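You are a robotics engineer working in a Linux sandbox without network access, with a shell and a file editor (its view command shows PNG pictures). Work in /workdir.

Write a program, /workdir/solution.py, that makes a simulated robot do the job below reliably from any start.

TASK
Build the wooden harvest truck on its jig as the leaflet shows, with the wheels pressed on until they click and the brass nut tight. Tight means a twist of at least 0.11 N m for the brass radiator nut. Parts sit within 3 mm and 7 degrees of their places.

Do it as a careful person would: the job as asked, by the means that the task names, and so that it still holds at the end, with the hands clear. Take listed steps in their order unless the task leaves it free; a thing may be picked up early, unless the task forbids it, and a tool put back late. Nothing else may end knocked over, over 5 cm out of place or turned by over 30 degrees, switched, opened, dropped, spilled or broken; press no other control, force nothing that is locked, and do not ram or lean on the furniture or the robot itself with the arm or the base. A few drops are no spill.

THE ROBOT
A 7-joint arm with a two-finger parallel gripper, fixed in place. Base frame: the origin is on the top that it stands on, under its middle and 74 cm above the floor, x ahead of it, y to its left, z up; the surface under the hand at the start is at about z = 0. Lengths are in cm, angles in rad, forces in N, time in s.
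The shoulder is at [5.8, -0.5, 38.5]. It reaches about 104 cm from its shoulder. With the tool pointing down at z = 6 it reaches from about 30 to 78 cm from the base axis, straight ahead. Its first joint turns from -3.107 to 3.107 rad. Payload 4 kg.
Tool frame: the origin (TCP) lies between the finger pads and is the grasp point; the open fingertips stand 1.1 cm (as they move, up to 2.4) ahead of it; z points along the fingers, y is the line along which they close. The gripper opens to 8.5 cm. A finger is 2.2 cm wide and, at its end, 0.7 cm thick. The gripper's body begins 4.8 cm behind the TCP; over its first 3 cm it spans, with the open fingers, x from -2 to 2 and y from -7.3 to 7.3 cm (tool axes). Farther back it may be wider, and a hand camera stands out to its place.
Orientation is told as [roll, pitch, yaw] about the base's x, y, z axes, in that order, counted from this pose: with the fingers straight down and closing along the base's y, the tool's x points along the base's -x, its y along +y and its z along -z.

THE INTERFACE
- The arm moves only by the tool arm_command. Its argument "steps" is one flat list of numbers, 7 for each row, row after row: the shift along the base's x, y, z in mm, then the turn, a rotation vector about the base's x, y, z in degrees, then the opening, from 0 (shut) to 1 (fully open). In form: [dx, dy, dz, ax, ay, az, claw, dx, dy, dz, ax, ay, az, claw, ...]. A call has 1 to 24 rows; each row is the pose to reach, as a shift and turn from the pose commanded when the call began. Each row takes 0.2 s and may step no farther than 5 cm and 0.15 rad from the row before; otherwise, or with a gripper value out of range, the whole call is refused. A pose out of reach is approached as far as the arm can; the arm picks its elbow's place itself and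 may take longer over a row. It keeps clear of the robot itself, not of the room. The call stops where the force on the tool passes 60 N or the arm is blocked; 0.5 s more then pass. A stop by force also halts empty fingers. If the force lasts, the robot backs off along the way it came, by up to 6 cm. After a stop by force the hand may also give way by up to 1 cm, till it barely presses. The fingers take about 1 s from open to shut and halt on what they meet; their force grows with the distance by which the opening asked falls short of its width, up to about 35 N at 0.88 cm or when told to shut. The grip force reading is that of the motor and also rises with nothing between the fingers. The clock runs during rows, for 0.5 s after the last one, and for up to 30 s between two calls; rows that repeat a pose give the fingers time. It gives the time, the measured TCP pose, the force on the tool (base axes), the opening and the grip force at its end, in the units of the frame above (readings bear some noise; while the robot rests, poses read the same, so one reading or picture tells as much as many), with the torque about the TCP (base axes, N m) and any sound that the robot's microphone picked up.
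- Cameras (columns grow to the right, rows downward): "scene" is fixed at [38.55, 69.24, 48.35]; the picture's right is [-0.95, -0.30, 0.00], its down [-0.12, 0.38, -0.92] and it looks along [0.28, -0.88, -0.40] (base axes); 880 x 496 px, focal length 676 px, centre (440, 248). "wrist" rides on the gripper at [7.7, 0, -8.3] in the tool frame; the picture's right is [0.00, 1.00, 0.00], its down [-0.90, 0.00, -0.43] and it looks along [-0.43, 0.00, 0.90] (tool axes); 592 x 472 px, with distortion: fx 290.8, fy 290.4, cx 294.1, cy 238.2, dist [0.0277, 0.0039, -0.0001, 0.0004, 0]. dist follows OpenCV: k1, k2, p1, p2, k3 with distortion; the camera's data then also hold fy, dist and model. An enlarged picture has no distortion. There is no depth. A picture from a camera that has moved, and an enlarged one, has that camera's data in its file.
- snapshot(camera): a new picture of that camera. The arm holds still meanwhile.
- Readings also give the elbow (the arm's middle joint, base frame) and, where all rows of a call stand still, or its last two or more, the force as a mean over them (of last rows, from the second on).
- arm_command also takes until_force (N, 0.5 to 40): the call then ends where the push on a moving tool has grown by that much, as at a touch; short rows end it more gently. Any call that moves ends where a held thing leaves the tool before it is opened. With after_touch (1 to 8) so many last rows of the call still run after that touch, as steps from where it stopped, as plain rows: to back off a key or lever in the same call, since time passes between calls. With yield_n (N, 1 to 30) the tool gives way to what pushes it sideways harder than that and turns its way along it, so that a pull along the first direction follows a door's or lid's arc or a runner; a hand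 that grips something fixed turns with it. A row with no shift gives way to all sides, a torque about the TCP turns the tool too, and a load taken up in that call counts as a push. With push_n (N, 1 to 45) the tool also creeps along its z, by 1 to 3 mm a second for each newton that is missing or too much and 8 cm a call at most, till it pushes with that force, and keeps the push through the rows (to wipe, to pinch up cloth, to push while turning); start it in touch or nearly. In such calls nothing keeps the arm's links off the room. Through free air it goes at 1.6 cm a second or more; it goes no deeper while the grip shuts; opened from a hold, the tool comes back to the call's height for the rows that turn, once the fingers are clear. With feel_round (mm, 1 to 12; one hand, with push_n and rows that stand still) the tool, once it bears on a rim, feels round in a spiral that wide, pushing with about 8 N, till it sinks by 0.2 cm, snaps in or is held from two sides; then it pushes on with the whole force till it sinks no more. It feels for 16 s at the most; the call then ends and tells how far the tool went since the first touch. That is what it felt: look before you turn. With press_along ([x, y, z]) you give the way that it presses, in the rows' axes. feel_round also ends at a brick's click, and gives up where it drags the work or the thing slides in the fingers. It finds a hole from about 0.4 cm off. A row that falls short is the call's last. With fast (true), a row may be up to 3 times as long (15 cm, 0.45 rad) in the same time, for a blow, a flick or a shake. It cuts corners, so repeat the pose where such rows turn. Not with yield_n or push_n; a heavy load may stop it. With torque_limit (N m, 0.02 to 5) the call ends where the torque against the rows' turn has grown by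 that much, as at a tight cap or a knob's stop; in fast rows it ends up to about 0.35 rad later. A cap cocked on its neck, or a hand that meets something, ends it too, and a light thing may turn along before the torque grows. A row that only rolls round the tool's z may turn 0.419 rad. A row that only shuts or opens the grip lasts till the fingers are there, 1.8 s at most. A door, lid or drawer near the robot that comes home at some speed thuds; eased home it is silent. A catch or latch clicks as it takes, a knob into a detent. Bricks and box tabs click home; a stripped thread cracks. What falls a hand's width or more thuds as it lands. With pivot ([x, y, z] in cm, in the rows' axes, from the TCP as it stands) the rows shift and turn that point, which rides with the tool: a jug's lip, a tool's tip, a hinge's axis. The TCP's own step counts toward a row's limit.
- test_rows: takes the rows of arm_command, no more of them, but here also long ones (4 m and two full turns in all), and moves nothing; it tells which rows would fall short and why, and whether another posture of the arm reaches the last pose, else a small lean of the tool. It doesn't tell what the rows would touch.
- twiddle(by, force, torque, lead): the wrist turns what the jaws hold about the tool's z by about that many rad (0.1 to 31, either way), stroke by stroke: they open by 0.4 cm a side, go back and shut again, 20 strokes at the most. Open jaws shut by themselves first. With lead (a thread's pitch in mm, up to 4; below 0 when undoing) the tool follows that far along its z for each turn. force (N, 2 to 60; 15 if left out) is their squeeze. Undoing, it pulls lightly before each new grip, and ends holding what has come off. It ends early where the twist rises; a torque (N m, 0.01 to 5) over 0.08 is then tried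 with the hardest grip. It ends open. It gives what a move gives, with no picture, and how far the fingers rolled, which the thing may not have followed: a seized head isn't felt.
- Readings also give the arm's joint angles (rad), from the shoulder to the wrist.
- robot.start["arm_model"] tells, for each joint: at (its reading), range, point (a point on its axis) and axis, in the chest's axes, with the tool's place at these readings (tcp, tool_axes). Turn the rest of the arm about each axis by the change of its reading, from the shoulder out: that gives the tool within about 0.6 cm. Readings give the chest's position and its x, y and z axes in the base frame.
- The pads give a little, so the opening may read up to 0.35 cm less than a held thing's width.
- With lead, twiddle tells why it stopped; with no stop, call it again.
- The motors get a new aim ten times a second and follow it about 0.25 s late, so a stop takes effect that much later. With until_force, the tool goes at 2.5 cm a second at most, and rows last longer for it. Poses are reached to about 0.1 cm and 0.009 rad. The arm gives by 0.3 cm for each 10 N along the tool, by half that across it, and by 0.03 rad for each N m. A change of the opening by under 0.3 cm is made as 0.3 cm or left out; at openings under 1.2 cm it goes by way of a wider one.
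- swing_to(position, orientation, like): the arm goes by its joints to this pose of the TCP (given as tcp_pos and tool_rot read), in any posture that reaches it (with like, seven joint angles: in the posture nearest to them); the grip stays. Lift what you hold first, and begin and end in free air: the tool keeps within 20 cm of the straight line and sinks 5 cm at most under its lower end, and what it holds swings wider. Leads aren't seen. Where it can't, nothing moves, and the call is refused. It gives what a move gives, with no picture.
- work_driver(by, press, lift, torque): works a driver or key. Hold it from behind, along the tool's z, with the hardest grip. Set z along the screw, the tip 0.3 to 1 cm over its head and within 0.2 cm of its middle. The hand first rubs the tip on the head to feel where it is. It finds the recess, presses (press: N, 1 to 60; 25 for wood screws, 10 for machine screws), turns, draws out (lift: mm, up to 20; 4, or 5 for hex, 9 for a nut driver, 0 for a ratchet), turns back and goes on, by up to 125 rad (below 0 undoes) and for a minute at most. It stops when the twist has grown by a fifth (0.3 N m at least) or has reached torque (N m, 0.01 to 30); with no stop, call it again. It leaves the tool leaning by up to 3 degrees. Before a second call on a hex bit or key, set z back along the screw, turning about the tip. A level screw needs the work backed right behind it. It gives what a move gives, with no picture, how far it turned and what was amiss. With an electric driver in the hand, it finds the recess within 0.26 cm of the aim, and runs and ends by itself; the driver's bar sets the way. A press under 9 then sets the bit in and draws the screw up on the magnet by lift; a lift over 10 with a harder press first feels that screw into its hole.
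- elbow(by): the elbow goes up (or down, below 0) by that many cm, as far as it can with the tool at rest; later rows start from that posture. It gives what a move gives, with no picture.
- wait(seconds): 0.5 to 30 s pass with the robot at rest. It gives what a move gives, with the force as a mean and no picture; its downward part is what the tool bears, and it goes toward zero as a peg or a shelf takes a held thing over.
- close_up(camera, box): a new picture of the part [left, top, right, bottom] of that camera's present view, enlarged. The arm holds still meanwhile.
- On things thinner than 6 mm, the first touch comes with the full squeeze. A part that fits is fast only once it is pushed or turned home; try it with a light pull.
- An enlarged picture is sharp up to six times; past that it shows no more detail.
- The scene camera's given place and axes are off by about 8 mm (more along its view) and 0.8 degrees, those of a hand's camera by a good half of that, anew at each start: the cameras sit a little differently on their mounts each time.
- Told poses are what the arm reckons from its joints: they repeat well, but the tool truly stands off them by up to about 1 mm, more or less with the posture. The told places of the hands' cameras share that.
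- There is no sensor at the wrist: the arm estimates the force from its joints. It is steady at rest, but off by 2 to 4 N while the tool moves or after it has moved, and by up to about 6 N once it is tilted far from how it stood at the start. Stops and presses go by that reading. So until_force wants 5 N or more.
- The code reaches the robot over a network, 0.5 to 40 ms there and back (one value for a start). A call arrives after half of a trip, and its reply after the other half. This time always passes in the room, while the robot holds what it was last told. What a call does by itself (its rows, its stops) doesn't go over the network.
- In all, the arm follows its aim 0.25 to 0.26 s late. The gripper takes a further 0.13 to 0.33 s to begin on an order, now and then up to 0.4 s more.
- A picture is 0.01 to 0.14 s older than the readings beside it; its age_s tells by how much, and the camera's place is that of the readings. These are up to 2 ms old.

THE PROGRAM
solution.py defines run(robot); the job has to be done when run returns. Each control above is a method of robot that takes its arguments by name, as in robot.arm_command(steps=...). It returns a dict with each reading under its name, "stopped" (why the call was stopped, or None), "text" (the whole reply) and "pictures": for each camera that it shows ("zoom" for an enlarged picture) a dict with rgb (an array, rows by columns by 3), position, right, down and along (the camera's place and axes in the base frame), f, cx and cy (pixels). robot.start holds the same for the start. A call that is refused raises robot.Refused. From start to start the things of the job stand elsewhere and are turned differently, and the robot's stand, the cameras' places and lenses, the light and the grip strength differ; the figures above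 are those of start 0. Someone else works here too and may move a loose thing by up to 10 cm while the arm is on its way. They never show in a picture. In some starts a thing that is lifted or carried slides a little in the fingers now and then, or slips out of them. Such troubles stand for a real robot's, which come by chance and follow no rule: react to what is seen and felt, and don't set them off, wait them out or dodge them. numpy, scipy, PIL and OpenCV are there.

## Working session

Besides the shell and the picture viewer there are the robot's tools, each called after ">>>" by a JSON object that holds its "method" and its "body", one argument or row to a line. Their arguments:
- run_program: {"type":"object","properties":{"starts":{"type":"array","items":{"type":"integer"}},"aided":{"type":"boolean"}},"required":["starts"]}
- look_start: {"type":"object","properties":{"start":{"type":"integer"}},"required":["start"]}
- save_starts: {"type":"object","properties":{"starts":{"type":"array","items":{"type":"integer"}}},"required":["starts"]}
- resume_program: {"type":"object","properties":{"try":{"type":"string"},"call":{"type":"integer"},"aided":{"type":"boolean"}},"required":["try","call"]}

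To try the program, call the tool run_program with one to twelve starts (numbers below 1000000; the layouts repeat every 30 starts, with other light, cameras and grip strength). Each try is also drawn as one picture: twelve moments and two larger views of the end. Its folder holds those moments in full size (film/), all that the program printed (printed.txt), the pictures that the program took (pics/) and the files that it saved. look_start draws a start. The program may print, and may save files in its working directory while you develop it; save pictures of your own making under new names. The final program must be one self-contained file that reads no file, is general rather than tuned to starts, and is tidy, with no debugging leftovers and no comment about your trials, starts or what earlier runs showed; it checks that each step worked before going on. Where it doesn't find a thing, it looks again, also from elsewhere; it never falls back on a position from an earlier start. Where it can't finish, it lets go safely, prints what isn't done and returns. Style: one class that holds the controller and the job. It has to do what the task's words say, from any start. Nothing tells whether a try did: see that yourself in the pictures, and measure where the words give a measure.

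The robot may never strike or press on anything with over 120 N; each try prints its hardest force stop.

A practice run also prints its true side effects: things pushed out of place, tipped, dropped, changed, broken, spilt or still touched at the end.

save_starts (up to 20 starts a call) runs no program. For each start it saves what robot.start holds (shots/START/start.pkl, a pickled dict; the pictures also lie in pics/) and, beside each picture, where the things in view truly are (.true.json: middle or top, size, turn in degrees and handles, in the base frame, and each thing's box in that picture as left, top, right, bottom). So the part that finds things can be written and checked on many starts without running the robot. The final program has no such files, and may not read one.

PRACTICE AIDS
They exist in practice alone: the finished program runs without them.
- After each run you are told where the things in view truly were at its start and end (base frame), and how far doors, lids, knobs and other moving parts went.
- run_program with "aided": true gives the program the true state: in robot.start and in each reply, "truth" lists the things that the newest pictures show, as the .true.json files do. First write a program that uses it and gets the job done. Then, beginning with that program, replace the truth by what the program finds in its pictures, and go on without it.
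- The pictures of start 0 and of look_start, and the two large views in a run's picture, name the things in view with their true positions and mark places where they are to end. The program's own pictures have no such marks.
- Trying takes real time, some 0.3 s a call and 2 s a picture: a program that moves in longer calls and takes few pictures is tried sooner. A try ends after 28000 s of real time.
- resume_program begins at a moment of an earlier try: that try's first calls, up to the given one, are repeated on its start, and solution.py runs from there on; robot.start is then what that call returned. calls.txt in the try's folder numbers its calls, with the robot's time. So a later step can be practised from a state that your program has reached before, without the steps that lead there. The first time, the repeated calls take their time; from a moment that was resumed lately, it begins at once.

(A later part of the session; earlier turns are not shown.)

```bash
cd /workdir && cat dev/src/40_vision.py dev/src/45_find.py
```

```text
    # Seeing.

    def view_of(self, picture):
        axes = Rotation.from_matrix(np.transpose([picture[way] for way in ('right', 'down', 'along')]))
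        told = frame(self.now['tcp_pos'], axes.as_rotvec()) @ flat(*-inv(CAMERA)[:3, 3])
        image = cv2.GaussianBlur(picture['rgb'].astype(np.float32) + 8, (0, 0), 0.8)
        return SimpleNamespace(told=told, pose=told @ self.mount_error, focal=picture['f'], image=image, tints=np.log(image) @ TINTS,
                               centre=np.array([picture['cx'], picture['cy']]) - 0.5,
                               hand=placed(self.tool(), hand_solids(self.opening())))

    def look(self, at=None, span=0.0):
        """A picture of the hand camera: its whole view, or enlarged to this span round a point."""
        lens = self.robot.start['pictures']['wrist']
        size = np.array(lens['rgb'].shape[1::-1])
        middle = half = size / 2
        if at is not None:
            x, y, z = apply(inv(self.tool() @ CAMERA), at)
            half = half * np.clip(lens['f'] * span / max(z, 1) / size[1], 1 / 6, 1)
            middle = np.clip(np.add([lens['cx'], lens['cy']], lens['f'] * np.array([x, y]) / max(z, 1)), half, size - half)
        edges = np.r_[middle - half, middle + half].astype(int).tolist()
        return self.view_of(self.robot.close_up(camera='wrist', box=edges)['pictures']['zoom'])

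    @staticmethod
    def project(view, points):
        """The pixels of points, and the number of pixels to a cm there."""
        local = (points - view.pose[:3, 3]) @ view.pose[:3, :3]
        scale = view.focal / np.maximum(local[..., 2:], 0.1)
        return view.centre + scale * local[..., :2], scale

    @staticmethod
    def sample(image, pixels):
        """The values of an image at rows of pixels; zero outside it."""
        pixels = pixels.astype(np.float32)
        return cv2.remap(image, pixels[..., 0], pixels[..., 1], cv2.INTER_LINEAR)

    def in_sight(self, view, points, solids):
        pixels = self.project(view, points)[0]
        seen = ((pixels > 3) & (pixels < np.array(view.tints.shape[1::-1]) - 4)).all(1)
        seen[seen] = ~hidden(view.pose[:3, 3], points[seen], view.hand + solids)
        return seen

    def trace(self, view, outlines, pose, spacing):
        """Points along the outlines of a thing as it is seen, and their outward normals in the picture."""
        found, normals = [np.zeros((0, 3))], [np.zeros((0, 2))]
        for points, facing in outlines:
            points = apply(pose, points)
            points = points[(points - view.pose[:3, 3]) @ view.pose[:3, 2] > 2]
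            sight = view.pose[:3, 3] - points.sum(0) / max(len(points), 1)
            if len(points) < 4 or (facing is not None and pose[:3, :3] @ facing @ sight < 0.15 * norm(sight)):
                continue
            pixels = self.project(view, points)[0]
            first = cv2.convexHull(pixels.astype(np.float32), returnPoints=False)[:, 0]
            second = np.roll(first, -1)
            sides = pixels[second] - pixels[first]
            lengths = norm(sides, axis=1) + 1e-9
            count = max(int(lengths.sum() / spacing), 14)
            along = (np.arange(count) + 0.5) / count * lengths.sum()
            k = np.searchsorted(np.cumsum(lengths), along)
            back = (np.cumsum(lengths)[k] - along) / lengths[k]
            found.append(points[second[k]] + (points[first[k]] - points[second[k]]) * back[:, None])
            normals.append(sides[k, ::-1] * [1, -1] / lengths[k, None])
        return np.concatenate(found), np.concatenate(normals)

    def match(self, view, thing, pose, reach, solids):
        """Finds the edges within reach of a thing's outlines.

        Gives the points of the thing that have one, the planes through the camera in which they are
        seen (as normals in the camera's frame), their votes, and the number of points in sight. An
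        edge that runs in a rare direction has a larger vote.
        """
        points, normals = self.trace(view, thing.outlines, pose, 5)
        seen = self.in_sight(view, points, solids + placed(pose, grown(thing.solids, -0.14)))
        points, normals = points[seen], normals[seen]
        if len(points) < 3:
            return SimpleNamespace(points=points[:0], planes=points[:0], votes=np.zeros(0), count=0)
        pixels, scale = self.project(view, points)
        span = max(reach * np.median(scale), 1.5)
        steps = np.arange(-np.ceil(span) - 1, np.ceil(span) + 1.1, 0.5)
        across = pixels[:, None] + steps[:, None] * normals[:, None]
        strips = np.array([self.sample(view.image, across + aside * normals[:, None, ::-1] * [1, -1]) for aside in (-2, 0, 2)])
        left, centre, right = strips / np.maximum(strips.mean((0, 2), keepdims=True), 8) @ TINTS * [0.5, 0.5, 0.33]
        profile = left + centre + right
        slope = norm(profile[:, 2:] - profile[:, :-2], axis=2)
        noise = 0.012 + 1.3 * np.convolve(norm(left - right, axis=2).mean(1), np.full(3, 1 / 3), 'same')
        before, peak, after = slope[:, :-2], slope[:, 1:-1], slope[:, 2:]
        worth = np.sqrt(peak) * np.exp(-0.5 * (steps[2:-2] / span) ** 2) * ((peak >= before) & (peak > after) & (peak > noise[:, None]))
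        row, k = np.arange(len(points)), worth.argmax(1)
        bend = np.minimum(before - 2 * peak + after, -1e-6)[row, k]
        offset = steps[2:-2][k] + 0.25 * (before - after)[row, k] / bend
        planes = np.c_[normals, -((normals * (pixels - view.centre)).sum(1) + offset) / view.focal]
        good = worth[row, k] > 0
        votes = (2 + ((normals @ normals.T) ** 8).sum(1)) ** -0.7
        return SimpleNamespace(points=apply(inv(pose), points[good]), votes=votes[good] / votes.mean(), count=len(points),
                               planes=(planes / norm(planes, axis=1, keepdims=True))[good])

    def fit(self, views, thing, pose, leeway, reach=0.4, axes=np.eye(4), solids=()):
        """Fits a thing's pose to the edges in pictures; gives it and the share of the outline that agrees.

        The leeway, along and about the given axes, tells how firmly the first guess is held.
        """
        pivot = shifted(axes, apply(pose, thing.middle) - axes[:3, 3])
        local, step, quality = inv(pivot) @ pose, np.zeros(6), 0.0
        grain = max(0.012, 0.25 / min(self.project(view, pivot[:3, 3])[1][0] for view in views))
        for reach in np.geomspace(reach, min(reach, 0.06), 4):
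            matches = [self.match(view, thing, pose, reach, list(solids)) for view in views]
            points = np.concatenate([found.points for found in matches])
            if len(points) < 10:
                return pose, 0.0
            normals = np.concatenate([found.planes @ view.pose[:3, :3].T for view, found in zip(views, matches)])
            eyes = np.repeat([view.pose[:3, 3] for view in views], [len(found.points) for found in matches], 0)
            for _ in range(5):
                miss = ((apply(pose, points) - eyes) * normals).sum(1)
                ways = normals @ pivot[:3, :3]
                slopes = np.c_[ways, np.cross(apply(local, points), ways)]
                weights = 60 / max(len(miss), 60) / (grain ** 2 + (reach / 4) ** 2 + miss ** 2 * 2)
                step -= np.linalg.solve((slopes.T * weights) @ slopes + np.diag(leeway ** -2.0),
                                        (slopes.T * weights) @ miss + step / leeway ** 2)
                pose = pivot @ frame(step[:3], step[3:]) @ local
            votes = np.concatenate([found.votes for found in matches])
            quality = votes[np.abs(miss) < 0.04 + 2 * grain].sum() / max(sum(found.count for found in matches), 24)
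        twist = turn_between(pivot @ local, pose) @ pose[:3, :3] * thing.spin
        return pose @ frame(turn=-twist), quality / thing.clarity

    def refit(self, views, thing, guesses, leeway, **options):
        """The best of the fits from several first guesses."""
        return max((self.fit(views, thing, guess, leeway, **options) for guess in guesses), key=lambda found: found[1])

    def work_area(self):
        """A grid of points, half a cm apart, on the part of the table where things may be."""
        if self.chassis is None:
            return np.stack(np.meshgrid(np.arange(15, 95, 0.5), np.arange(-55, 55, 0.5), [0.0]), -1)[:, :, 0]
        grid = np.stack(np.meshgrid(np.arange(-56, 60, 0.5), np.arange(-25, 34, 0.5), [-DECK_HEIGHT]), -1)[:, :, 0]
        return apply(self.chassis, grid)

    def likeness(self, view, thing, known):
        """How well each pixel has a thing's colour, which is taken against that of the table."""
        grid = self.work_area()
        seen = self.in_sight(view, grid.reshape(-1, 3), known).reshape(grid.shape[:2])
        if seen.sum() > 200:
            table = self.sample(view.tints, self.project(view, grid)[0])[seen]
            self.table_tint = np.median(table[table[:, 2] >= np.percentile(table[:, 2], 40)], 0)
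        tints = view.tints[:, :, None] - self.table_tint
        off = np.maximum(thing.colours[..., 0] - tints, tints - thing.colours[..., 1]).clip(0) / [0.02, 0.02, 0.12]
        return cv2.GaussianBlur(np.exp(-0.5 * (off ** 2).sum(3).min(2)).astype(np.float32), (0, 0), 1.2)

    def patches(self, view, like, thing, heights, known):
        """Spots with a patch of a thing's colour and size at one of the heights, each with how plain it is."""
        grid, covers = self.work_area(), []
        spread = np.sqrt(np.prod(np.sort(thing.size)[1:]))
        for height in heights:
            seen = self.in_sight(view, (grid + height * UP).reshape(-1, 3), known).reshape(grid.shape[:2])
            cover = self.sample(like, self.project(view, grid + height * UP)[0]) * seen
            covers.append(cv2.GaussianBlur(cover, (0, 0), 0.55 * spread) - cv2.GaussianBlur(cover, (0, 0), 1.5 * spread))
        cover = np.max(covers, 0)
        for _ in range(5 * len(heights)):
            peak = np.unravel_index(cover.argmax(), cover.shape)
            if cover[peak] > 0.06:
                yield grid[peak] + heights[np.argmax(covers, 0)[peak]] * UP, cover[peak]
            cover[norm(grid - grid[peak], axis=2) < 2 + thing.size.max() / 3] = 0

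    def enclose(self, views, likes, thing, poses, shifts, known):
        """Shifts each pose to where its outline best parts a thing's colour from the rest; the best come first."""
        guesses = []
        for pose in poses:
            scores, share = np.zeros(len(shifts)), 0.0
            for view, like in zip(views, likes):
                scale = self.project(view, pose[:3, 3])[1][0]
                points, normals = self.trace(view, thing.patches, pose, scale * thing.size.max() / 14)
                seen = self.in_sight(view, points, known)
                if seen.any():
                    pixels = self.project(view, points[seen] + shifts[:, None])[0]
                    scores += sum(side * self.sample(like, pixels - side * depth * scale * normals[seen]).sum(1)
                                  for side in (1, -1) for depth in (0.25, min(0.25 + thing.size[:2].min() / 8, 0.7))) / 2 / len(seen)
                    share += seen.mean()
            guesses.append((scores.max() / max(share, 0.6 * len(views)), shifted(pose, shifts[scores.argmax()])))
        return sorted(guesses, key=lambda guess: -guess[0])

    def find(self, view, thing, rest, known):
        """Looks for a thing that stands on the table in a known way; gives its pose and how sure that is."""
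        like, best = self.likeness(view, thing, known), (None, 0.0)
        span = np.linspace(-1, 1, 13) * (1 + thing.size.max() / 6)
        turns = about(2, np.arange(0, 2 * pi, pi / 24 if thing.size.max() > 10 else pi / 12)) @ rest
        for spot, _ in self.patches(view, like, thing, [apply(rest, thing.middle)[2]], known):
            guesses = self.enclose([view], [like], thing, shifted(turns, spot * [1, 1, 0]), np.array(list(product(span, span, [0]))), known)
            for share, guess in guesses[:8]:
                if share > max(0.2, 0.75 * guesses[0][0]):
                    pose, quality = self.fit([view], thing, guess, ON_TABLE, 0.6, solids=known)
                    if quality * min(share / 0.6, 1) + 0.05 * share > best[1]:
                        best = pose, quality * min(share / 0.6, 1) + 0.05 * share
        return best

    def bulks(self, views, likes, thing, spot, known):
        """The middles of the largest volumes near a spot that have a thing's colour in every view of them."""
        cells = spot * [1, 1, 0] + np.moveaxis(np.mgrid[-8:8.1:0.4, -8:8.1:0.4, 0.2:11:0.4], 0, -1)
        points, fill, count = cells.reshape(-1, 3), 1.0, 0
        for view, like in zip(views, likes):
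            seen = self.in_sight(view, points, known)
            values = self.sample(like, self.project(view, cells.reshape(len(cells), -1, 3))[0]).ravel()
            fill, count = np.minimum(fill, np.where(seen, values, 1)), count + seen
        fill = (fill * (count >= 0.6 * len(views))).reshape(cells.shape[:3])
        bulk = gaussian_filter(fill, thing.size.max() / 4 / 0.4, mode='constant').ravel()
        for _ in range(2):
            near = norm(points - points[bulk.argmax()], axis=1) < 0.6 * thing.size.max()
            if bulk.max() > 0.01:
                yield np.average(points[near], 0, fill.ravel()[near] + 1e-9)
            bulk[near] = 0

    def posed(self, views, thing, spot, last, known):
        """Fits a thing that lies near a spot, in any way and on anything; gives its pose and how sure that is."""
        likes = [self.likeness(view, thing, known) for view in views]
        turns = [about(2, yaw) @ rest for rest in thing.rests for yaw in np.arange(24) * pi / 12]
        turns += [frame(turn=turn) for turn in Rotation.random(500, random_state=0).as_rotvec()]
        shifts = np.array(list(product(np.linspace(-1, 1, 5), repeat=3)))
        nudges = [np.eye(4)] + [about(axis, angle) for axis, angle in product(range(3), (-0.3, -0.12, 0.12, 0.3))]
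        flips = [flip for flip in CUBE if np.abs(np.abs(flip[:3, :3]) @ thing.size - thing.size).max() < 0.2 * thing.size.max()]
        nudges, flips = (flat(*thing.middle) @ changes @ flat(*-thing.middle) for changes in (nudges, flips))
        found = [(0.0, 0.0, None)]

        def weigh(guess, solids):
            pose, quality = self.fit(views, thing, guess, FREE, 0.5, solids=solids)
            found.append((self.evidence(views, likes, thing, pose, quality, solids), quality, pose))

        weigh(last, known)
        for centre in self.bulks(views, likes, thing, spot, known):
            near = [solid for solid in known if clearance(centre[None, None], np.array([12.0]), [solid])[0] < 0]
            poses = [shifted(turn, centre - apply(turn, thing.middle)) for turn in turns]
            for _, guess in self.enclose(views, likes, thing, poses, shifts * thing.size.max() / 6, near)[:12]:
                for scale in (0.7, 0.35):
                    guess = self.enclose(views, likes, thing, guess @ nudges, shifts * scale, near)[0][1]
                weigh(guess, near)
            best = max(found, key=lambda entry: entry[0])[2]
            for guess in () if best is None else best @ flips:
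                weigh(guess, known)
        _, quality, best = max(found, key=lambda entry: entry[0])
        return best, quality

    def evidence(self, views, likes, thing, pose, quality, known):
        """How much speaks for a fitted pose: edges found less those missed, the colour, a support and room for the thing."""
        length = sum(self.match(view, thing, pose, 0.06, known).count / self.project(view, pose[:3, 3])[1][0] for view in views)
        share = self.enclose(views, likes, thing, [pose], np.zeros((1, 3)), known)[0][0]
        skin, core, inner = (np.minimum(clearance(points[:, None], np.zeros(1), known), points[:, 2]) for points in
                             (apply(pose, points) for points in (thing.skin, thing.core, (thing.core + thing.middle) / 2)))
        misfit = max(skin.min(), -core.min(), 0)
        return (quality - 0.3) * length * max(share, 0) * (np.median(inner) > 0) / (1 + (misfit / 0.6) ** 4)

    def aim(self, point, distance, headings=np.arange(12) * pi / 6, slants=(0, 0.25, -0.25, 0.45, -0.45, -0.7)):
        """Brings the camera to where it looks down at a point, in the easiest of the given ways."""
        ways = np.array([about(2, yaw) @ about(1, -slant) @ TOOL_DOWN @ about(2, pi / 2)
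                         for yaw, slant in product(headings, slants)])
        cameras = shifted(ways, point - distance * ways[:, :3, 2])
        poses = cameras @ inv(CAMERA)
        joints = arm_joints(poses[:, None], SWIVELS)
        cost = strain(joints) + 0.25 * np.abs(joints - self.now['joint angles']).max(-1)
        joints = joints[np.arange(len(poses)), np.nan_to_num(cost, nan=np.inf).argmin(1)]
        cost = np.nan_to_num(cost, nan=np.inf, posinf=np.inf).min(1) + 1.5 * np.abs(np.tile(slants, len(headings)) - slants[0])
        for k in np.argsort(cost)[:np.isfinite(cost).sum()]:
            if self.room(joints[k][None])[0] >= 2.5 and not hidden(cameras[k, :3, 3], point[None], self.screens)[0]:
                with suppress(NoWay):
                    self.travel(poses[k])
                    return True
        return False

    # Taking stock.

    def find_chassis(self):
        """Rises clear of everything and looks for the chassis round where the scene camera points."""
        scene = self.robot.start['pictures']['scene']
        middle = scene['position'] + scene['along'] * (10 - scene['position'][2]) / scene['along'][2]
        self.move(shifted(self.aimed, UP * max(36 - self.aimed[2, 3], 0)))
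        for aside in ((0, 0), (8, 0), (-8, 0), (0, 10), (0, -10)):
            sight = (self.aimed @ CAMERA)[:3]
            seen = sight[:, 3] - sight[:, 2] * sight[2, 3] / sight[2, 2]
            self.feel(shifted(self.aimed, np.r_[middle[:2] + aside - seen[:2], 0]), 3.5)
            self.call('wait', seconds=0.5)
            pose, sure = self.find(self.look(), CHASSIS, flat(z=DECK_HEIGHT), STAND)
            if sure > 0.4:
                guesses = [pose @ flat(x, y, yaw=yaw) for x, y, yaw in product((-0.5, 0, 0.5), (-0.3, 0.3), BOTH)]
                pose, sure = self.refit([self.look(pose[:3, 3], 26)], CHASSIS, guesses, LEVEL)
            if sure > 0.62:
                return flat(*pose[:2, 3], DECK_HEIGHT, heading(pose))
        raise Setback('the chassis was not found')

    def calibrate(self):
        """Looks at the chassis from several sides to learn its pose and how the camera sits on the hand."""
        views, poses = [], []
        outward = np.arctan2(*(self.chassis[:2, 3] - SHOULDER[:2])[::-1]) + pi
        for x, yaw, slant in ((-8, 2.3, 0.25), (8, 1.2, 0.4), (-8, 0.4, -0.1), (8, -0.3, 0.25), (-8, -1.3, -0.1), (8, -2.3, 0.25)):
            spot = apply(self.chassis, (x, 0, 0))
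            if self.aim(spot, 22, outward + yaw + np.array([-0.2, 0, 0.2]), [slant, slant + 0.2]):
                view = self.look(apply(self.chassis, (x / 2, 0, 0)), 20)
                guesses = [self.chassis @ flat(x, y) for x, y in product(np.linspace(-1.4, 1.4, 5), repeat=2)]
                pose, quality = self.refit([view], CHASSIS, guesses, LEVEL, reach=0.6)
                if quality > 0.62:
                    views.append(view)
                    poses.append(pose)
        if len(views) < 4:
            raise Setback('the chassis was not seen well enough')
        matches = [self.match(view, CHASSIS, pose, 0.06, []) for view, pose in zip(views, poses)]

        def misses(x):
            error, chassis = frame(x[:3], x[3:6]), self.chassis @ flat(x[6], x[7], 0, x[8])
            return np.concatenate([(apply(inv(view.told @ error) @ chassis, found.points) * found.planes).sum(1)
                                   for view, found in zip(views, matches)])

        x = least_squares(misses, np.zeros(9), loss='soft_l1', f_scale=0.03).x
        self.mount_error, self.chassis = frame(x[:3], x[3:6]), self.chassis @ flat(x[6], x[7], 0, x[8])

    def find_leaflet(self, views):
        """The pose behind the chassis at which the leaflet's rim is palest against its surroundings."""
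        x, y, yaw = np.meshgrid(np.arange(-21, 22, 1.5), np.arange(22, 39, 1.0), np.radians(np.arange(-27, 28, 3)))
        poses = self.chassis @ shifted(about(2, yaw.ravel()), np.c_[x.ravel(), y.ravel(), np.full(x.size, -DECK_HEIGHT)])
        rim = LEAFLET.outlines[0][0]
        scores = 0
        for view in views:
            like = self.likeness(view, LEAFLET, self.screens)
            inner, outer = (self.sample(like, self.project(view, apply(poses, rim + share * (rim - LEAFLET.middle)))[0])
                            for share in (-0.07, 0.07))
            scores += (inner - outer).sum(1)
        return self.refit(views, LEAFLET, poses[np.argsort(-scores)[:6]], ON_TABLE, reach=1.0)
```

```bash
cd /workdir && sed -n 85,140p dev/src/20_parts.py; echo -------; cat dev/src/47_survey.py
```

```text
    """
    spin = np.sign(turn_between(*symmetries[:2]).round(3)) * (len(symmetries) > 2) if len(symmetries) > 1 else np.zeros(3)
    hull, whole = outlines[0][0], np.concatenate([points for points, _ in outlines])
    skin, core = (points[np.unique((points @ rounded([(0, 0, 0)], 1).T).argmax(0))] for points in (whole, hull))
    middle, rests = (hull.min(0) + hull.max(0)) / 2, []
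    for turn in (np.eye(4), *about(0, [pi / 2, -pi / 2]), *about(1, [pi / 2, -pi / 2]), about(0, pi)):
        if all((symmetries[:, :3, :3] @ turn[2, :3] @ rest[2, :3]).max() < 0.9 for rest in rests):
            rests.append(shifted(turn, -apply(turn, skin).min(0) * UP - apply(turn, middle) * [1, 1, 0]))
    holds = sum(holds, [])
    for axes in (about(2, pi / 2), np.eye(4), about(0, pi / 2))[:1 if spin.any() else 3] if holds else ():
        holds += makeshift_grips(hull, skin, axes, BOTH if len(symmetries) == 1 or axes[2, 1] > 0.5 else [0])
    return SimpleNamespace(
        name=name, colours=np.reshape(colours, (-1, 3, 2)), outlines=outlines, patches=outlines[:1], solids=solids,
        skin=skin, core=core, middle=middle, size=np.ptp(hull, axis=0), symmetries=symmetries, spin=spin, rests=rests,
        entry=np.array(entry, float), slack=slack, clarity=clarity, grips=[np.array(column) for column in zip(*holds)])


def assembly(base, members):
    """A kind of thing together with the parts, given as (kind, place), that stand on it."""
    outlines = [(apply(place, points), facing if facing is None else place[:3, :3] @ facing)
                for member, place in members for points, facing in member.outlines]
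    solids = [solid for member, place in members for solid in placed(place, member.solids)]
    return SimpleNamespace(**{**vars(base), 'outlines': base.outlines + outlines, 'solids': base.solids + solids})


TEAL = [(-0.9, -0.3), (-0.1, 0.4), (-2.2, 0.4)]
DARK = [(-0.2, 0.08), (-0.1, 0.3), (-2.6, -0.7)]
PALE = [(-0.12, 0.0), (0.055, 0.25), (-0.3, 0.6)]
CREAM = [(-0.08, -0.025), (0.045, 0.15), (0.17, 0.6)]
SHADED_CREAM = [(0.04, 0.1), (-0.17, -0.08), (-0.8, -0.35)]
ORANGE_RED = [(0.42, 1.1), (-1.1, -0.2), (-1.6, 0.1)]

WHEEL = kind(
    'wheel', DARK + TEAL + CREAM,
    [body(turned([(2.25, -0.8), (2.5, -0.55), (2.5, 0.55), (2.25, 0.8)], axis=1))]
    + [ring(radius, (0, 0.8 * side, 0), 1, side) for radius, side in product((1.9, 1.42, 0.5), (1, -1))],
    [drum(2.5, 0.55, (0, 0, 0), axis=1), drum(2.25, 0.8, (0, 0, 0), axis=1)],
    np.concatenate([turn @ about(1, np.arange(36) * pi / 18) for turn in TWICE]), (0, 1.5, 0), 0,
    [grips(5.0, -1.75, 1.75, (0.4, -0.4), ACROSS[:1]), grips(5.0, -0.9, 0.9, (0.4, -0.4), ACROSS[:1], cost=1.5)])
CAB = kind(
    'cab', TEAL,
    [body(rounded([(x, y, z) for y in (-2.58, 2.58) for x, z in
                   ((-2.48, 0.3), (2.48, 0.3), (2.48, 6.28), (-1.5, 6.28), (-2.48, 3.7))], 0.32)),
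     mark([(2.81, -1.6, 4.4), (2.81, 1.6, 4.4), (2.81, 1.6, 5.75), (2.81, -1.6, 5.75)], (1, 0, 0)),
     mark([(-2.72, -2.3, 4.1), (-2.72, 2.3, 4.1), (-1.93, 2.3, 6.1), (-1.93, -2.3, 6.1)], (-0.93, 0, 0.37))]
    + [mark([(x, 2.91 * side, z) for x, z in ((-2.08, 3.9), (-1.27, 5.9), (1.91, 5.9), (1.91, 3.9))], (0, side, 0))
       for side in (1, -1)] + holes(1.2, -1.2),
    [box((-2.8, -2.9, 0), (2.8, 2.9, 4.2)), box((-1.9, -2.9, 3), (2.8, 2.9, 6.6))], ONCE, (0, 0, 1.3), 0.5,
    [grips(5.8, 3.5, 1.2, (0, 1.2, -1.2), BOTH), grips(5.6, 1.2, 1.0, (1.6, -1.6), ACROSS, cost=1)])
GRILLE = kind(
    'grille', [(-0.15, 0.0), (0.08, 0.3), (-1.0, 0.3)],
    [body(block((-2.8, -0.4, 0), (2.8, 0.4, 3.2), 0.22)),
     mark([(x, 0.43, z) for x, z in ((-1.3, 0.35), (1.3, 0.35), (1.3, 2.77), (-1.3, 2.77))], (0, 1, 0))] + pegs(1.4)
    + [body(turned([(0.57, 0.4), (0.5, 0.52), (0.3, 0.63)], (x, 0, 2.1), axis=1)) for x in (2.05, -2.05)],
    [box((-2.8, -0.4, 0), (2.8, 0.4, 3.2))] + peg_solids(1.4), ONCE, (0, 0, 1.1), 0.5,
    [grips(0.8, 0.8, 1.0, (0, 1.5, -1.5), BOTH), grips(5.6, 0.6, 1.0, (0,), ACROSS, cost=1)])
-------
    def cover(self, *but):
        """The solids that may hide something from the camera."""
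        held = placed(self.tool() @ self.in_hand, grown(self.held.kind.solids, 0.1)) if self.held not in (None, *but) else []
        return self.obstacles(but, table=False) + held

    def confirm(self, thing, pose):
        """Fits a thing on the table anew, in an enlarged picture and every way round."""
        middle = apply(pose, thing.middle)
        view = self.look(middle, 4 + 1.2 * thing.size.max())
        yaws = [0] if thing.symmetries is ROUND else BOTH + ACROSS if thing is CAB else BOTH
        guesses = [shifted(about(2, yaw) @ shifted(pose, -middle), middle + (x, y, 0))
                   for yaw, x, y in product(yaws, (-0.5, 0, 0.5), (-0.5, 0, 0.5))]
        pose, quality = self.refit([view], thing, guesses, ON_TABLE, solids=self.cover())
        points = apply(pose, np.r_[thing.skin, [thing.middle]])
        return pose, quality * (clearance(points[None], np.zeros(len(points)), self.cover())[0] > -0.5)

    def viewpoints(self, first=()):
        """Takes the camera over the table from place to place, and round again turned another way."""
        spots = [apply(self.chassis, (x, y, -DECK_HEIGHT)) for x, y in ((0, 0), (-30, -1), (32, -1), (0, 12))]
        for distance, headings in ((42, np.arange(12) * pi / 6), (34, [2.6, 3.1, 3.6]), (34, [1.1, 1.6, 2.1]), (34, [4.2, 4.7, 5.2])):
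            for spot in list(first) + spots:
                if self.aim(spot, distance, np.arctan2(*(spot - SHOULDER)[1::-1]) + np.array(headings)):
                    yield self.look()

    def take_stock(self):
        """Finds the chassis, the leaflet, the racks and the loose parts."""
        self.chassis = self.find_chassis()
        self.screens = STAND + placed(self.chassis, [box((-36, 22, -5), (36, 44, 24))])
        self.calibrate()
        views = []
        for view in self.viewpoints([apply(self.chassis, (0, 14, -DECK_HEIGHT))]):
            views.append(view)
            leaflet, quality = self.find_leaflet(views)
            if quality > 0.5:
                self.screens = STAND + placed(leaflet, grown(LEAFLET.solids, 0.7))
                break
        missing = [(WHEEL_RACK, WHEEL_SLOTS), (PANEL_RACK, PANEL_SLOTS)] + [(loose, []) for loose in (CAB, HOOD, BALE, ORANGE, WHITE, NUT)]
        for view in self.viewpoints():
            for base, slots in list(missing):
                thing = assembly(base, slots)
                pose, sure = self.find(view, thing, flat(), self.cover())
                if sure > 0.35:
                    pose, sure = self.confirm(thing, pose)
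                if sure > 0.62:
                    missing = [entry for entry in missing if entry[0] is not base]
                    self.parts += [Part(kind=member, pose=pose @ slot) for member, slot in [(base, np.eye(4))] + slots]
            if not missing:
                return
        raise Setback('not found: ' + ', '.join(base.name for base, _ in missing))

    def loose(self):
        """The parts that are not on the truck yet."""
        return [part for part in self.parts if part.kind.grips and part.place is None]

    def review(self):
        """Checks that each loose part is still where it was."""
        self.open(FULL_OPENING)
        for part in self.loose():
            if not part.lost and self.aim(apply(part.pose, part.kind.middle), 24):
                self.recheck(part, [self.close_look(part.kind, part.pose)])

    def recheck(self, part, views):
        """Fits a loose part anew where it was; it is lost if it is not there."""
        pose, quality = self.fit(views, part.kind, part.pose, ON_TABLE, solids=self.cover(part))
        part.pose, part.lost = (pose, False) if quality > 0.55 else (part.pose, True)

    def leads(self, part):
        """Spots where a lost part may be: first where it was, then patches of its colour, the plainest and nearest first."""
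        thing, last = part.kind, np.minimum(apply(part.pose, part.kind.middle), (np.inf, np.inf, 6))
        tried = last[None]
        yield last, 0
        for view in self.viewpoints([last * [1, 1, 0]]):
            known = self.cover()
            like = self.likeness(view, thing, known)
            for other in self.parts:
                low, high = (pick(thing.colours[:, None, :, end], other.kind.colours[..., end]) for end, pick in enumerate((np.maximum, np.minimum)))
                if not other.lost and (low < high).all(2).any():
                    outline = cv2.convexHull(self.project(view, apply(other.pose, other.kind.skin))[0].astype(np.int32))
                    like *= cv2.fillConvexPoly(np.ones_like(like), outline, 0.35)
            patches = list(self.patches(view, like, thing, (1, 2.5, 5.5), grown(known, 0.2)))
            for _ in range(min(len(patches), 2)):
                tries = [(norm((tried - spot)[:, :2], axis=1) < 4).sum() for spot, _ in patches]
                k = np.argmax([plain / (8 + norm(spot - last)) / 3 ** count for (spot, plain), count in zip(patches, tries)])
                tried = np.r_[tried, [patches[k][0]]]
                yield patches[k][0], tries[k]

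    def search(self, part):
        """Looks for a part that is not where it was."""
        self.open(FULL_OPENING)
        for spot, tries in self.leads(part):
            self.study(spot, part, 0.4 * tries)
            if not part.lost:
                return
        raise Impasse(f'the {part.kind.name} was not found')

    def study(self, spot, sought, turn):
        """Looks closely at a spot from several sides, for a lost part and for any others that it has disturbed."""
        outward = np.arctan2(*(spot - SHOULDER)[1::-1]) + turn + np.array([-0.3, 0, 0.3])
        views = [self.look(spot, 10 + 1.2 * sought.kind.size.max()) for heading in (-2.2, -0.8, 0.8, 2.2)
                 if self.aim(spot, 21, outward + heading, (0.5, 0.3, 0.7, 0.1, 0.9))]
        nearby = [part for part in self.loose() if part is not sought and norm(part.pose[:3, 3] - spot) < 12]
        for part in nearby:
            if not part.lost and sum(self.in_sight(view, apply(part.pose, [part.kind.middle]), self.cover(part))[0] for view in views) > 1:
                self.recheck(part, views)
        for part in [sought] + nearby:
            if part.lost and len(views) > 1:
                pose, quality = self.posed(views, part.kind, spot, part.pose, self.cover())
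                if quality > 0.65:
                    part.pose, part.lost = self.untwisted(part.kind, pose), False

    def untwisted(self, thing, pose):
        """The pose of a round thing, turned about its axis so that its x lies level or along the truck."""
        axis = pose[:3, :3] @ thing.spin
        level = np.cross(UP, axis) if abs(axis[2]) < 0.98 else self.chassis[:3, 0]
        return pose @ frame(turn=thing.spin * np.arctan2(np.cross(pose[:3, 0], level) @ axis, pose[:3, 0] @ level))
```

```bash
cd /workdir && cat dev/src/50_plan.py
```

```text
    # Choosing grips.

    def mishaps(self, tools):
        """A cost for each tool pose of a stack at which moves have failed; after the second one it is given up."""
        count = sum(((np.abs(tools - pose)[:, :3] * [4, 4, 4, 0.7]).max((1, 2)) < 1 for pose in self.failed), np.zeros(len(tools)))
        return np.where(count > 1, np.inf, 1.5 * count)

    def rate(self, part, pose, grips, wanted, taking=False, fitting=False):
        """The cost of each wanted grip for taking a part from a pose or leaving it there, and the part's way round for it."""
        thing, (holds, widths, costs) = part.kind, grips
        ways = pose @ thing.symmetries
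        slants, rolls = (ways[:, 2, :3] @ holds[:, :3, axis].T for axis in (2, 1))
        live = wanted & (slants < -0.4) & (np.abs(rolls) < 0.7)
        if thing is WHEEL:
            live[np.arange(len(ways)) % 3 > 0] &= costs < MAKESHIFT
        if fitting and thing is NUT:
            live &= (slants < -0.997) & (norm(holds[:, :2, 3], axis=1) < 0.2)
        cost = np.where(live, 1.5 * np.arccos(np.clip(-slants, -1, 1)) + 5 * np.maximum(slants + 0.65, 0) + np.abs(rolls), np.inf)
        slack = 0 if taking else thing.slack * (not self.engaged(part, pose)) if fitting else TABLE_SLACK
        lift = 1.3 * fitting * pose[:3, :3] @ thing.entry
        others = self.obstacles([part])
        own = placed(shifted(pose, slack * UP), thing.solids)
        least = 0.1 if grips is thing.grips else -0.05
        for width in np.unique(widths[live.any(0)]):
            way, hold = np.nonzero(live & (widths == width))
            tools = shifted(ways[way] @ holds[hold], slack * UP)
            carried = [tools, shifted(tools, lift), shifted(tools, lift + 3 * UP)]
            empty = [tools @ flat(z=-back) for back in (0, 2, 4, 7)]
            shut, opened = hand_balls(width), hand_balls(min(width + (SPARE if taking else RELEASE), FULL_OPENING))
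            extra = self.mishaps(tools)
            for stack, balls, solids in ((carried, shut, others), (empty, opened, others + own)):
                for poses in stack:
                    good = np.isfinite(extra)
                    gap = hand_gap(poses[good], balls, solids)
                    extra[good] += np.where(gap > least, 0.5 * np.maximum(0.3 - gap, 0), np.inf)
            good = np.isfinite(extra)
            extra[good] += sum(strain(arm_joints(poses[good, None], SWIVELS)) for poses in (tools, carried[-1], empty[-1])).min(1) / 3
            good = np.isfinite(extra)
            for poses, spot in ((empty[-1], pose), (carried[-1], shifted(pose, lift + 3 * UP)), (empty[1], pose)) if good.any() else ():
                points = apply(spot, thing.middle + np.outer([0, 0.4, -0.4], thing.size * [1, 0, 0.5]))
                extra[good] += 0.4 * sum(hidden(point, (poses[good] @ CAMERA)[:, :3, 3], grown(others, -0.2)) for point in points)
            cost[way, hold] += extra
        return cost.min(0), ways[cost.argmin(0)]

    @staticmethod
    def misses(thing, pose, goal):
        """How far each point of a part is from where it is at a goal, in the goal's axes."""
        return min(apply(pose - goal @ thing.symmetries, thing.skin) @ goal[:3, :3], key=lambda miss: np.abs(miss).max())

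    def engaged(self, part, goal):
        """Whether a part is on the pins of a goal, if not all the way."""
        pose, depth = self.tool() @ self.in_hand if part is self.held else part.pose, norm(part.kind.entry)
        miss, way = self.misses(part.kind, pose, goal), part.kind.entry / depth
        return norm(np.cross(miss, way), axis=1).max() < 0.7 and np.abs(miss @ way).mean() < depth - 0.3

    def in_the_way(self, thing, goal):
        """The loose parts that a thing would touch on its last stretch to a goal."""
        entry = goal[:3, :3] @ thing.entry
        points = np.concatenate([apply(goal, np.r_[thing.skin, [thing.middle]]) + 1.3 * share * entry for share in (0, 0.5, 1)])
        return [other for other in self.loose() if other is not self.held and not other.lost
                and clearance(points[None], np.zeros(len(points)), placed(other.pose, other.kind.solids))[0] < 0.7]

    def transfers(self, part, goals, limit, fitting=False):
        """For each goal the best single grip, of a cost below the limit, that takes a part there; or None."""
        if part is self.held:
            grips = inv(self.in_hand)[None], np.array([self.width]), np.zeros(1)
            take_cost, starts = np.zeros(1), [part.pose]
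        else:
            grips = part.kind.grips
            take_cost, starts = self.rate(part, part.pose, grips, grips[2] < limit, taking=True)
        for goal in goals:
            cost, ends = self.rate(part, goal, grips, np.isfinite(take_cost), fitting=fitting)
            cost += take_cost + grips[2]
            k = cost.argmin()
            plan = SimpleNamespace(part=part, cost=cost[k], width=grips[1][k], take=starts[k] @ grips[0][k], goal=ends[k], fitting=fitting)
            yield plan if np.isfinite(plan.cost) else None

    def handiness(self, part, spots):
        """How handy each spot of the table is for a part: well within reach, and away from other things and the edge."""
        solids = self.obstacles([part], table=False) + placed(self.chassis, KEEP_CLEAR)
        gap = sum(clearance(spots[:, None] + UP, np.array([radius]), solids) for radius in (3, 6))
        return gap - np.abs(norm(spots[:, :2] - SHOULDER[:2], axis=1) - 46) / 8, gap > part.kind.size.max() - 6

    def free_spots(self, part):
        """The handiest places on the table where a part can be put down and taken up again."""
        spots = apply(self.chassis, list(product(np.arange(-39, 40, 3), np.arange(-15, 22, 3), [-DECK_HEIGHT])))
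        worth, free = self.handiness(part, spots)
        worth -= norm(spots - part.pose[:3, 3], axis=1) / 30
        for _ in range(4):
            if free.any():
                spot = spots[free][worth[free].argmax()]
                free &= norm(spots - spot, axis=1) >= 8
                yield spot

    def drag_plan(self, part):
        """The best way to drag a part that no grip reaches to a handier spot, under the shut fingertips; or None."""
        thing, others, balls = part.kind, self.obstacles([part]), hand_balls(0)
        points = apply(part.pose, np.r_[thing.skin, [thing.middle]])
        paths = about(2, np.arange(24) * pi / 12)[:, None, :3, 0] * np.arange(7)[:, None]
        shifts, best = paths.reshape(-1, 3), None
        gaps = clearance(points + shifts[:, None], np.zeros(len(points)), others).reshape(24, 7)
        worth = self.handiness(part, points[-1] * [1, 1, 0] + shifts)[0].reshape(24, 7)
        gains = np.where(np.minimum.accumulate(gaps, 1) > gaps[0, 0] - 0.2, worth - worth[0, 0], 0)
        for *lean, yaw, x, y, z in np.random.default_rng(0).uniform(-1, 1, (1200, 6)) * [0.7, 0.7, pi, 0.4, 0.4, 0.4]:
            tool = frame(turn=(*lean, 0)) @ about(2, yaw) @ TOOL_DOWN
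            tips = apply(tool, balls[:, :3])
            tool = shifted(tool, apply(part.pose, thing.middle + thing.size * (x, y, z)) - tips[tips[:, 2].argmin()])
            tools = shifted(tool, np.outer(np.arange(50, -10, -1) / 10, UP))
            tool = tools[(hand_gap(tools, balls, placed(part.pose, thing.solids)) < 0.05).argmax()]
            if hand_gap(tool[None], balls, others)[0] > 0.05:
                tools = shifted(tool, shifts)
                cost = strain(arm_joints(tools[:, None], SWIVELS)).min(1) + np.where(hand_gap(tools, balls, others) > 0.05, 0, np.inf)
                cost = np.maximum.accumulate(cost.reshape(24, 7), 1) + np.where(gains > 0.5, -gains, np.inf)
                cost += norm(lean) + 3 * norm((x, y, z)) + self.mishaps(tool[None])[0]
                if cost.min() < (best.cost if best else np.inf):
                    best = SimpleNamespace(part=part, cost=cost.min(), take=tool, goal=None, fitting=False, by=shifts[cost.argmin()])
        return best

    def detour(self, part, limit, goal=None):
        """The first of the fewest moves that take a part to a goal by way of free spots, or just to a free spot; or None."""
        thing, stages = part.kind, []
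        for spot, rest in product(self.free_spots(part), thing.rests[:1 if limit == MAKESHIFT else None]):
            if apply(rest, thing.outlines[0][0])[:, 2].min() < 0.25:
                repeats = (thing.symmetries[:, :3, :3] @ rest[2, :3] @ rest[2, :3] > 0.999).sum()
                stages += [flat(*spot, yaw) @ rest for yaw in np.arange(0, 2 * pi / repeats, pi / 4)]
        plans = list(self.transfers(part, stages, limit))
        firsts = np.array([plan.cost + apply(plan.goal, thing.middle)[2] / 2 if plan else np.inf for plan in plans])
        if np.isinf(firsts).all():
            return None
        if goal is None:
            return plans[firsts.argmin()]
        allowed = thing.grips[2] < limit
        onward = self.rate(part, goal, thing.grips, allowed, fitting=True)[0]
        for _ in range(3):
            values = np.array([(self.rate(part, stage, thing.grips, np.isfinite(onward), taking=True)[0] + onward + thing.grips[2]).min()
                               for stage in stages])
            if np.isfinite(firsts + values).any():
                return plans[(firsts + values).argmin()]
            onward = np.min([onward] + [self.rate(part, stages[k], thing.grips, allowed)[0] + values[k]
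                                        for k in np.argsort(values)[:min(np.isfinite(values).sum(), 24)]], 0)
        return None

    def put_aside(self, part):
        return self.detour(part, MAKESHIFT) or self.detour(part, np.inf) or part is not self.held and self.drag_plan(part)

    def best_move(self, parts, goal):
        """The best move that takes one of the parts to a goal, or toward it; or None."""
        for limit in (MAKESHIFT, np.inf):
            plans = [plan for part in parts for plan in self.transfers(part, [goal], limit, fitting=True) if plan]
            if plans:
                return min(plans, key=lambda plan: plan.cost)
            for part in parts:
                plan = not self.engaged(part, goal) and self.detour(part, limit, goal)
                if plan:
                    return plan
        return None

    def next_move(self, thing, goal):
        """The next move toward getting a part of a kind to a goal, which may be to clear the way; or None."""
        blocking = self.in_the_way(thing, goal)
        if self.held:
            return self.held.kind is thing and not blocking and self.best_move([self.held], goal) or self.put_aside(self.held)
        parts = [part for part in blocking if part.kind is thing][:1] or [part for part in self.loose() if part.kind is thing and not part.lost]
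        for other in blocking:
            if other not in parts:
                return self.put_aside(other)
        plan = self.best_move(parts, goal)
        everything = self.parts
        neighbours = sorted((other for other in self.loose() if other not in parts and not other.lost),
                            key=lambda other: min(norm((other.pose - pose)[:3, 3]) for pose in (goal, parts[0].pose)))
        for count in range(min(len(neighbours), 3) * (not plan)):
            self.parts = [other for other in everything if other not in neighbours[:count + 1]]
            helps, self.parts = self.best_move(parts[:1], goal), everything
            if helps:
                return self.put_aside(neighbours[count]) or self.drag_plan(parts[0])
        return plan or not self.engaged(parts[0], goal) and self.drag_plan(parts[0])
```

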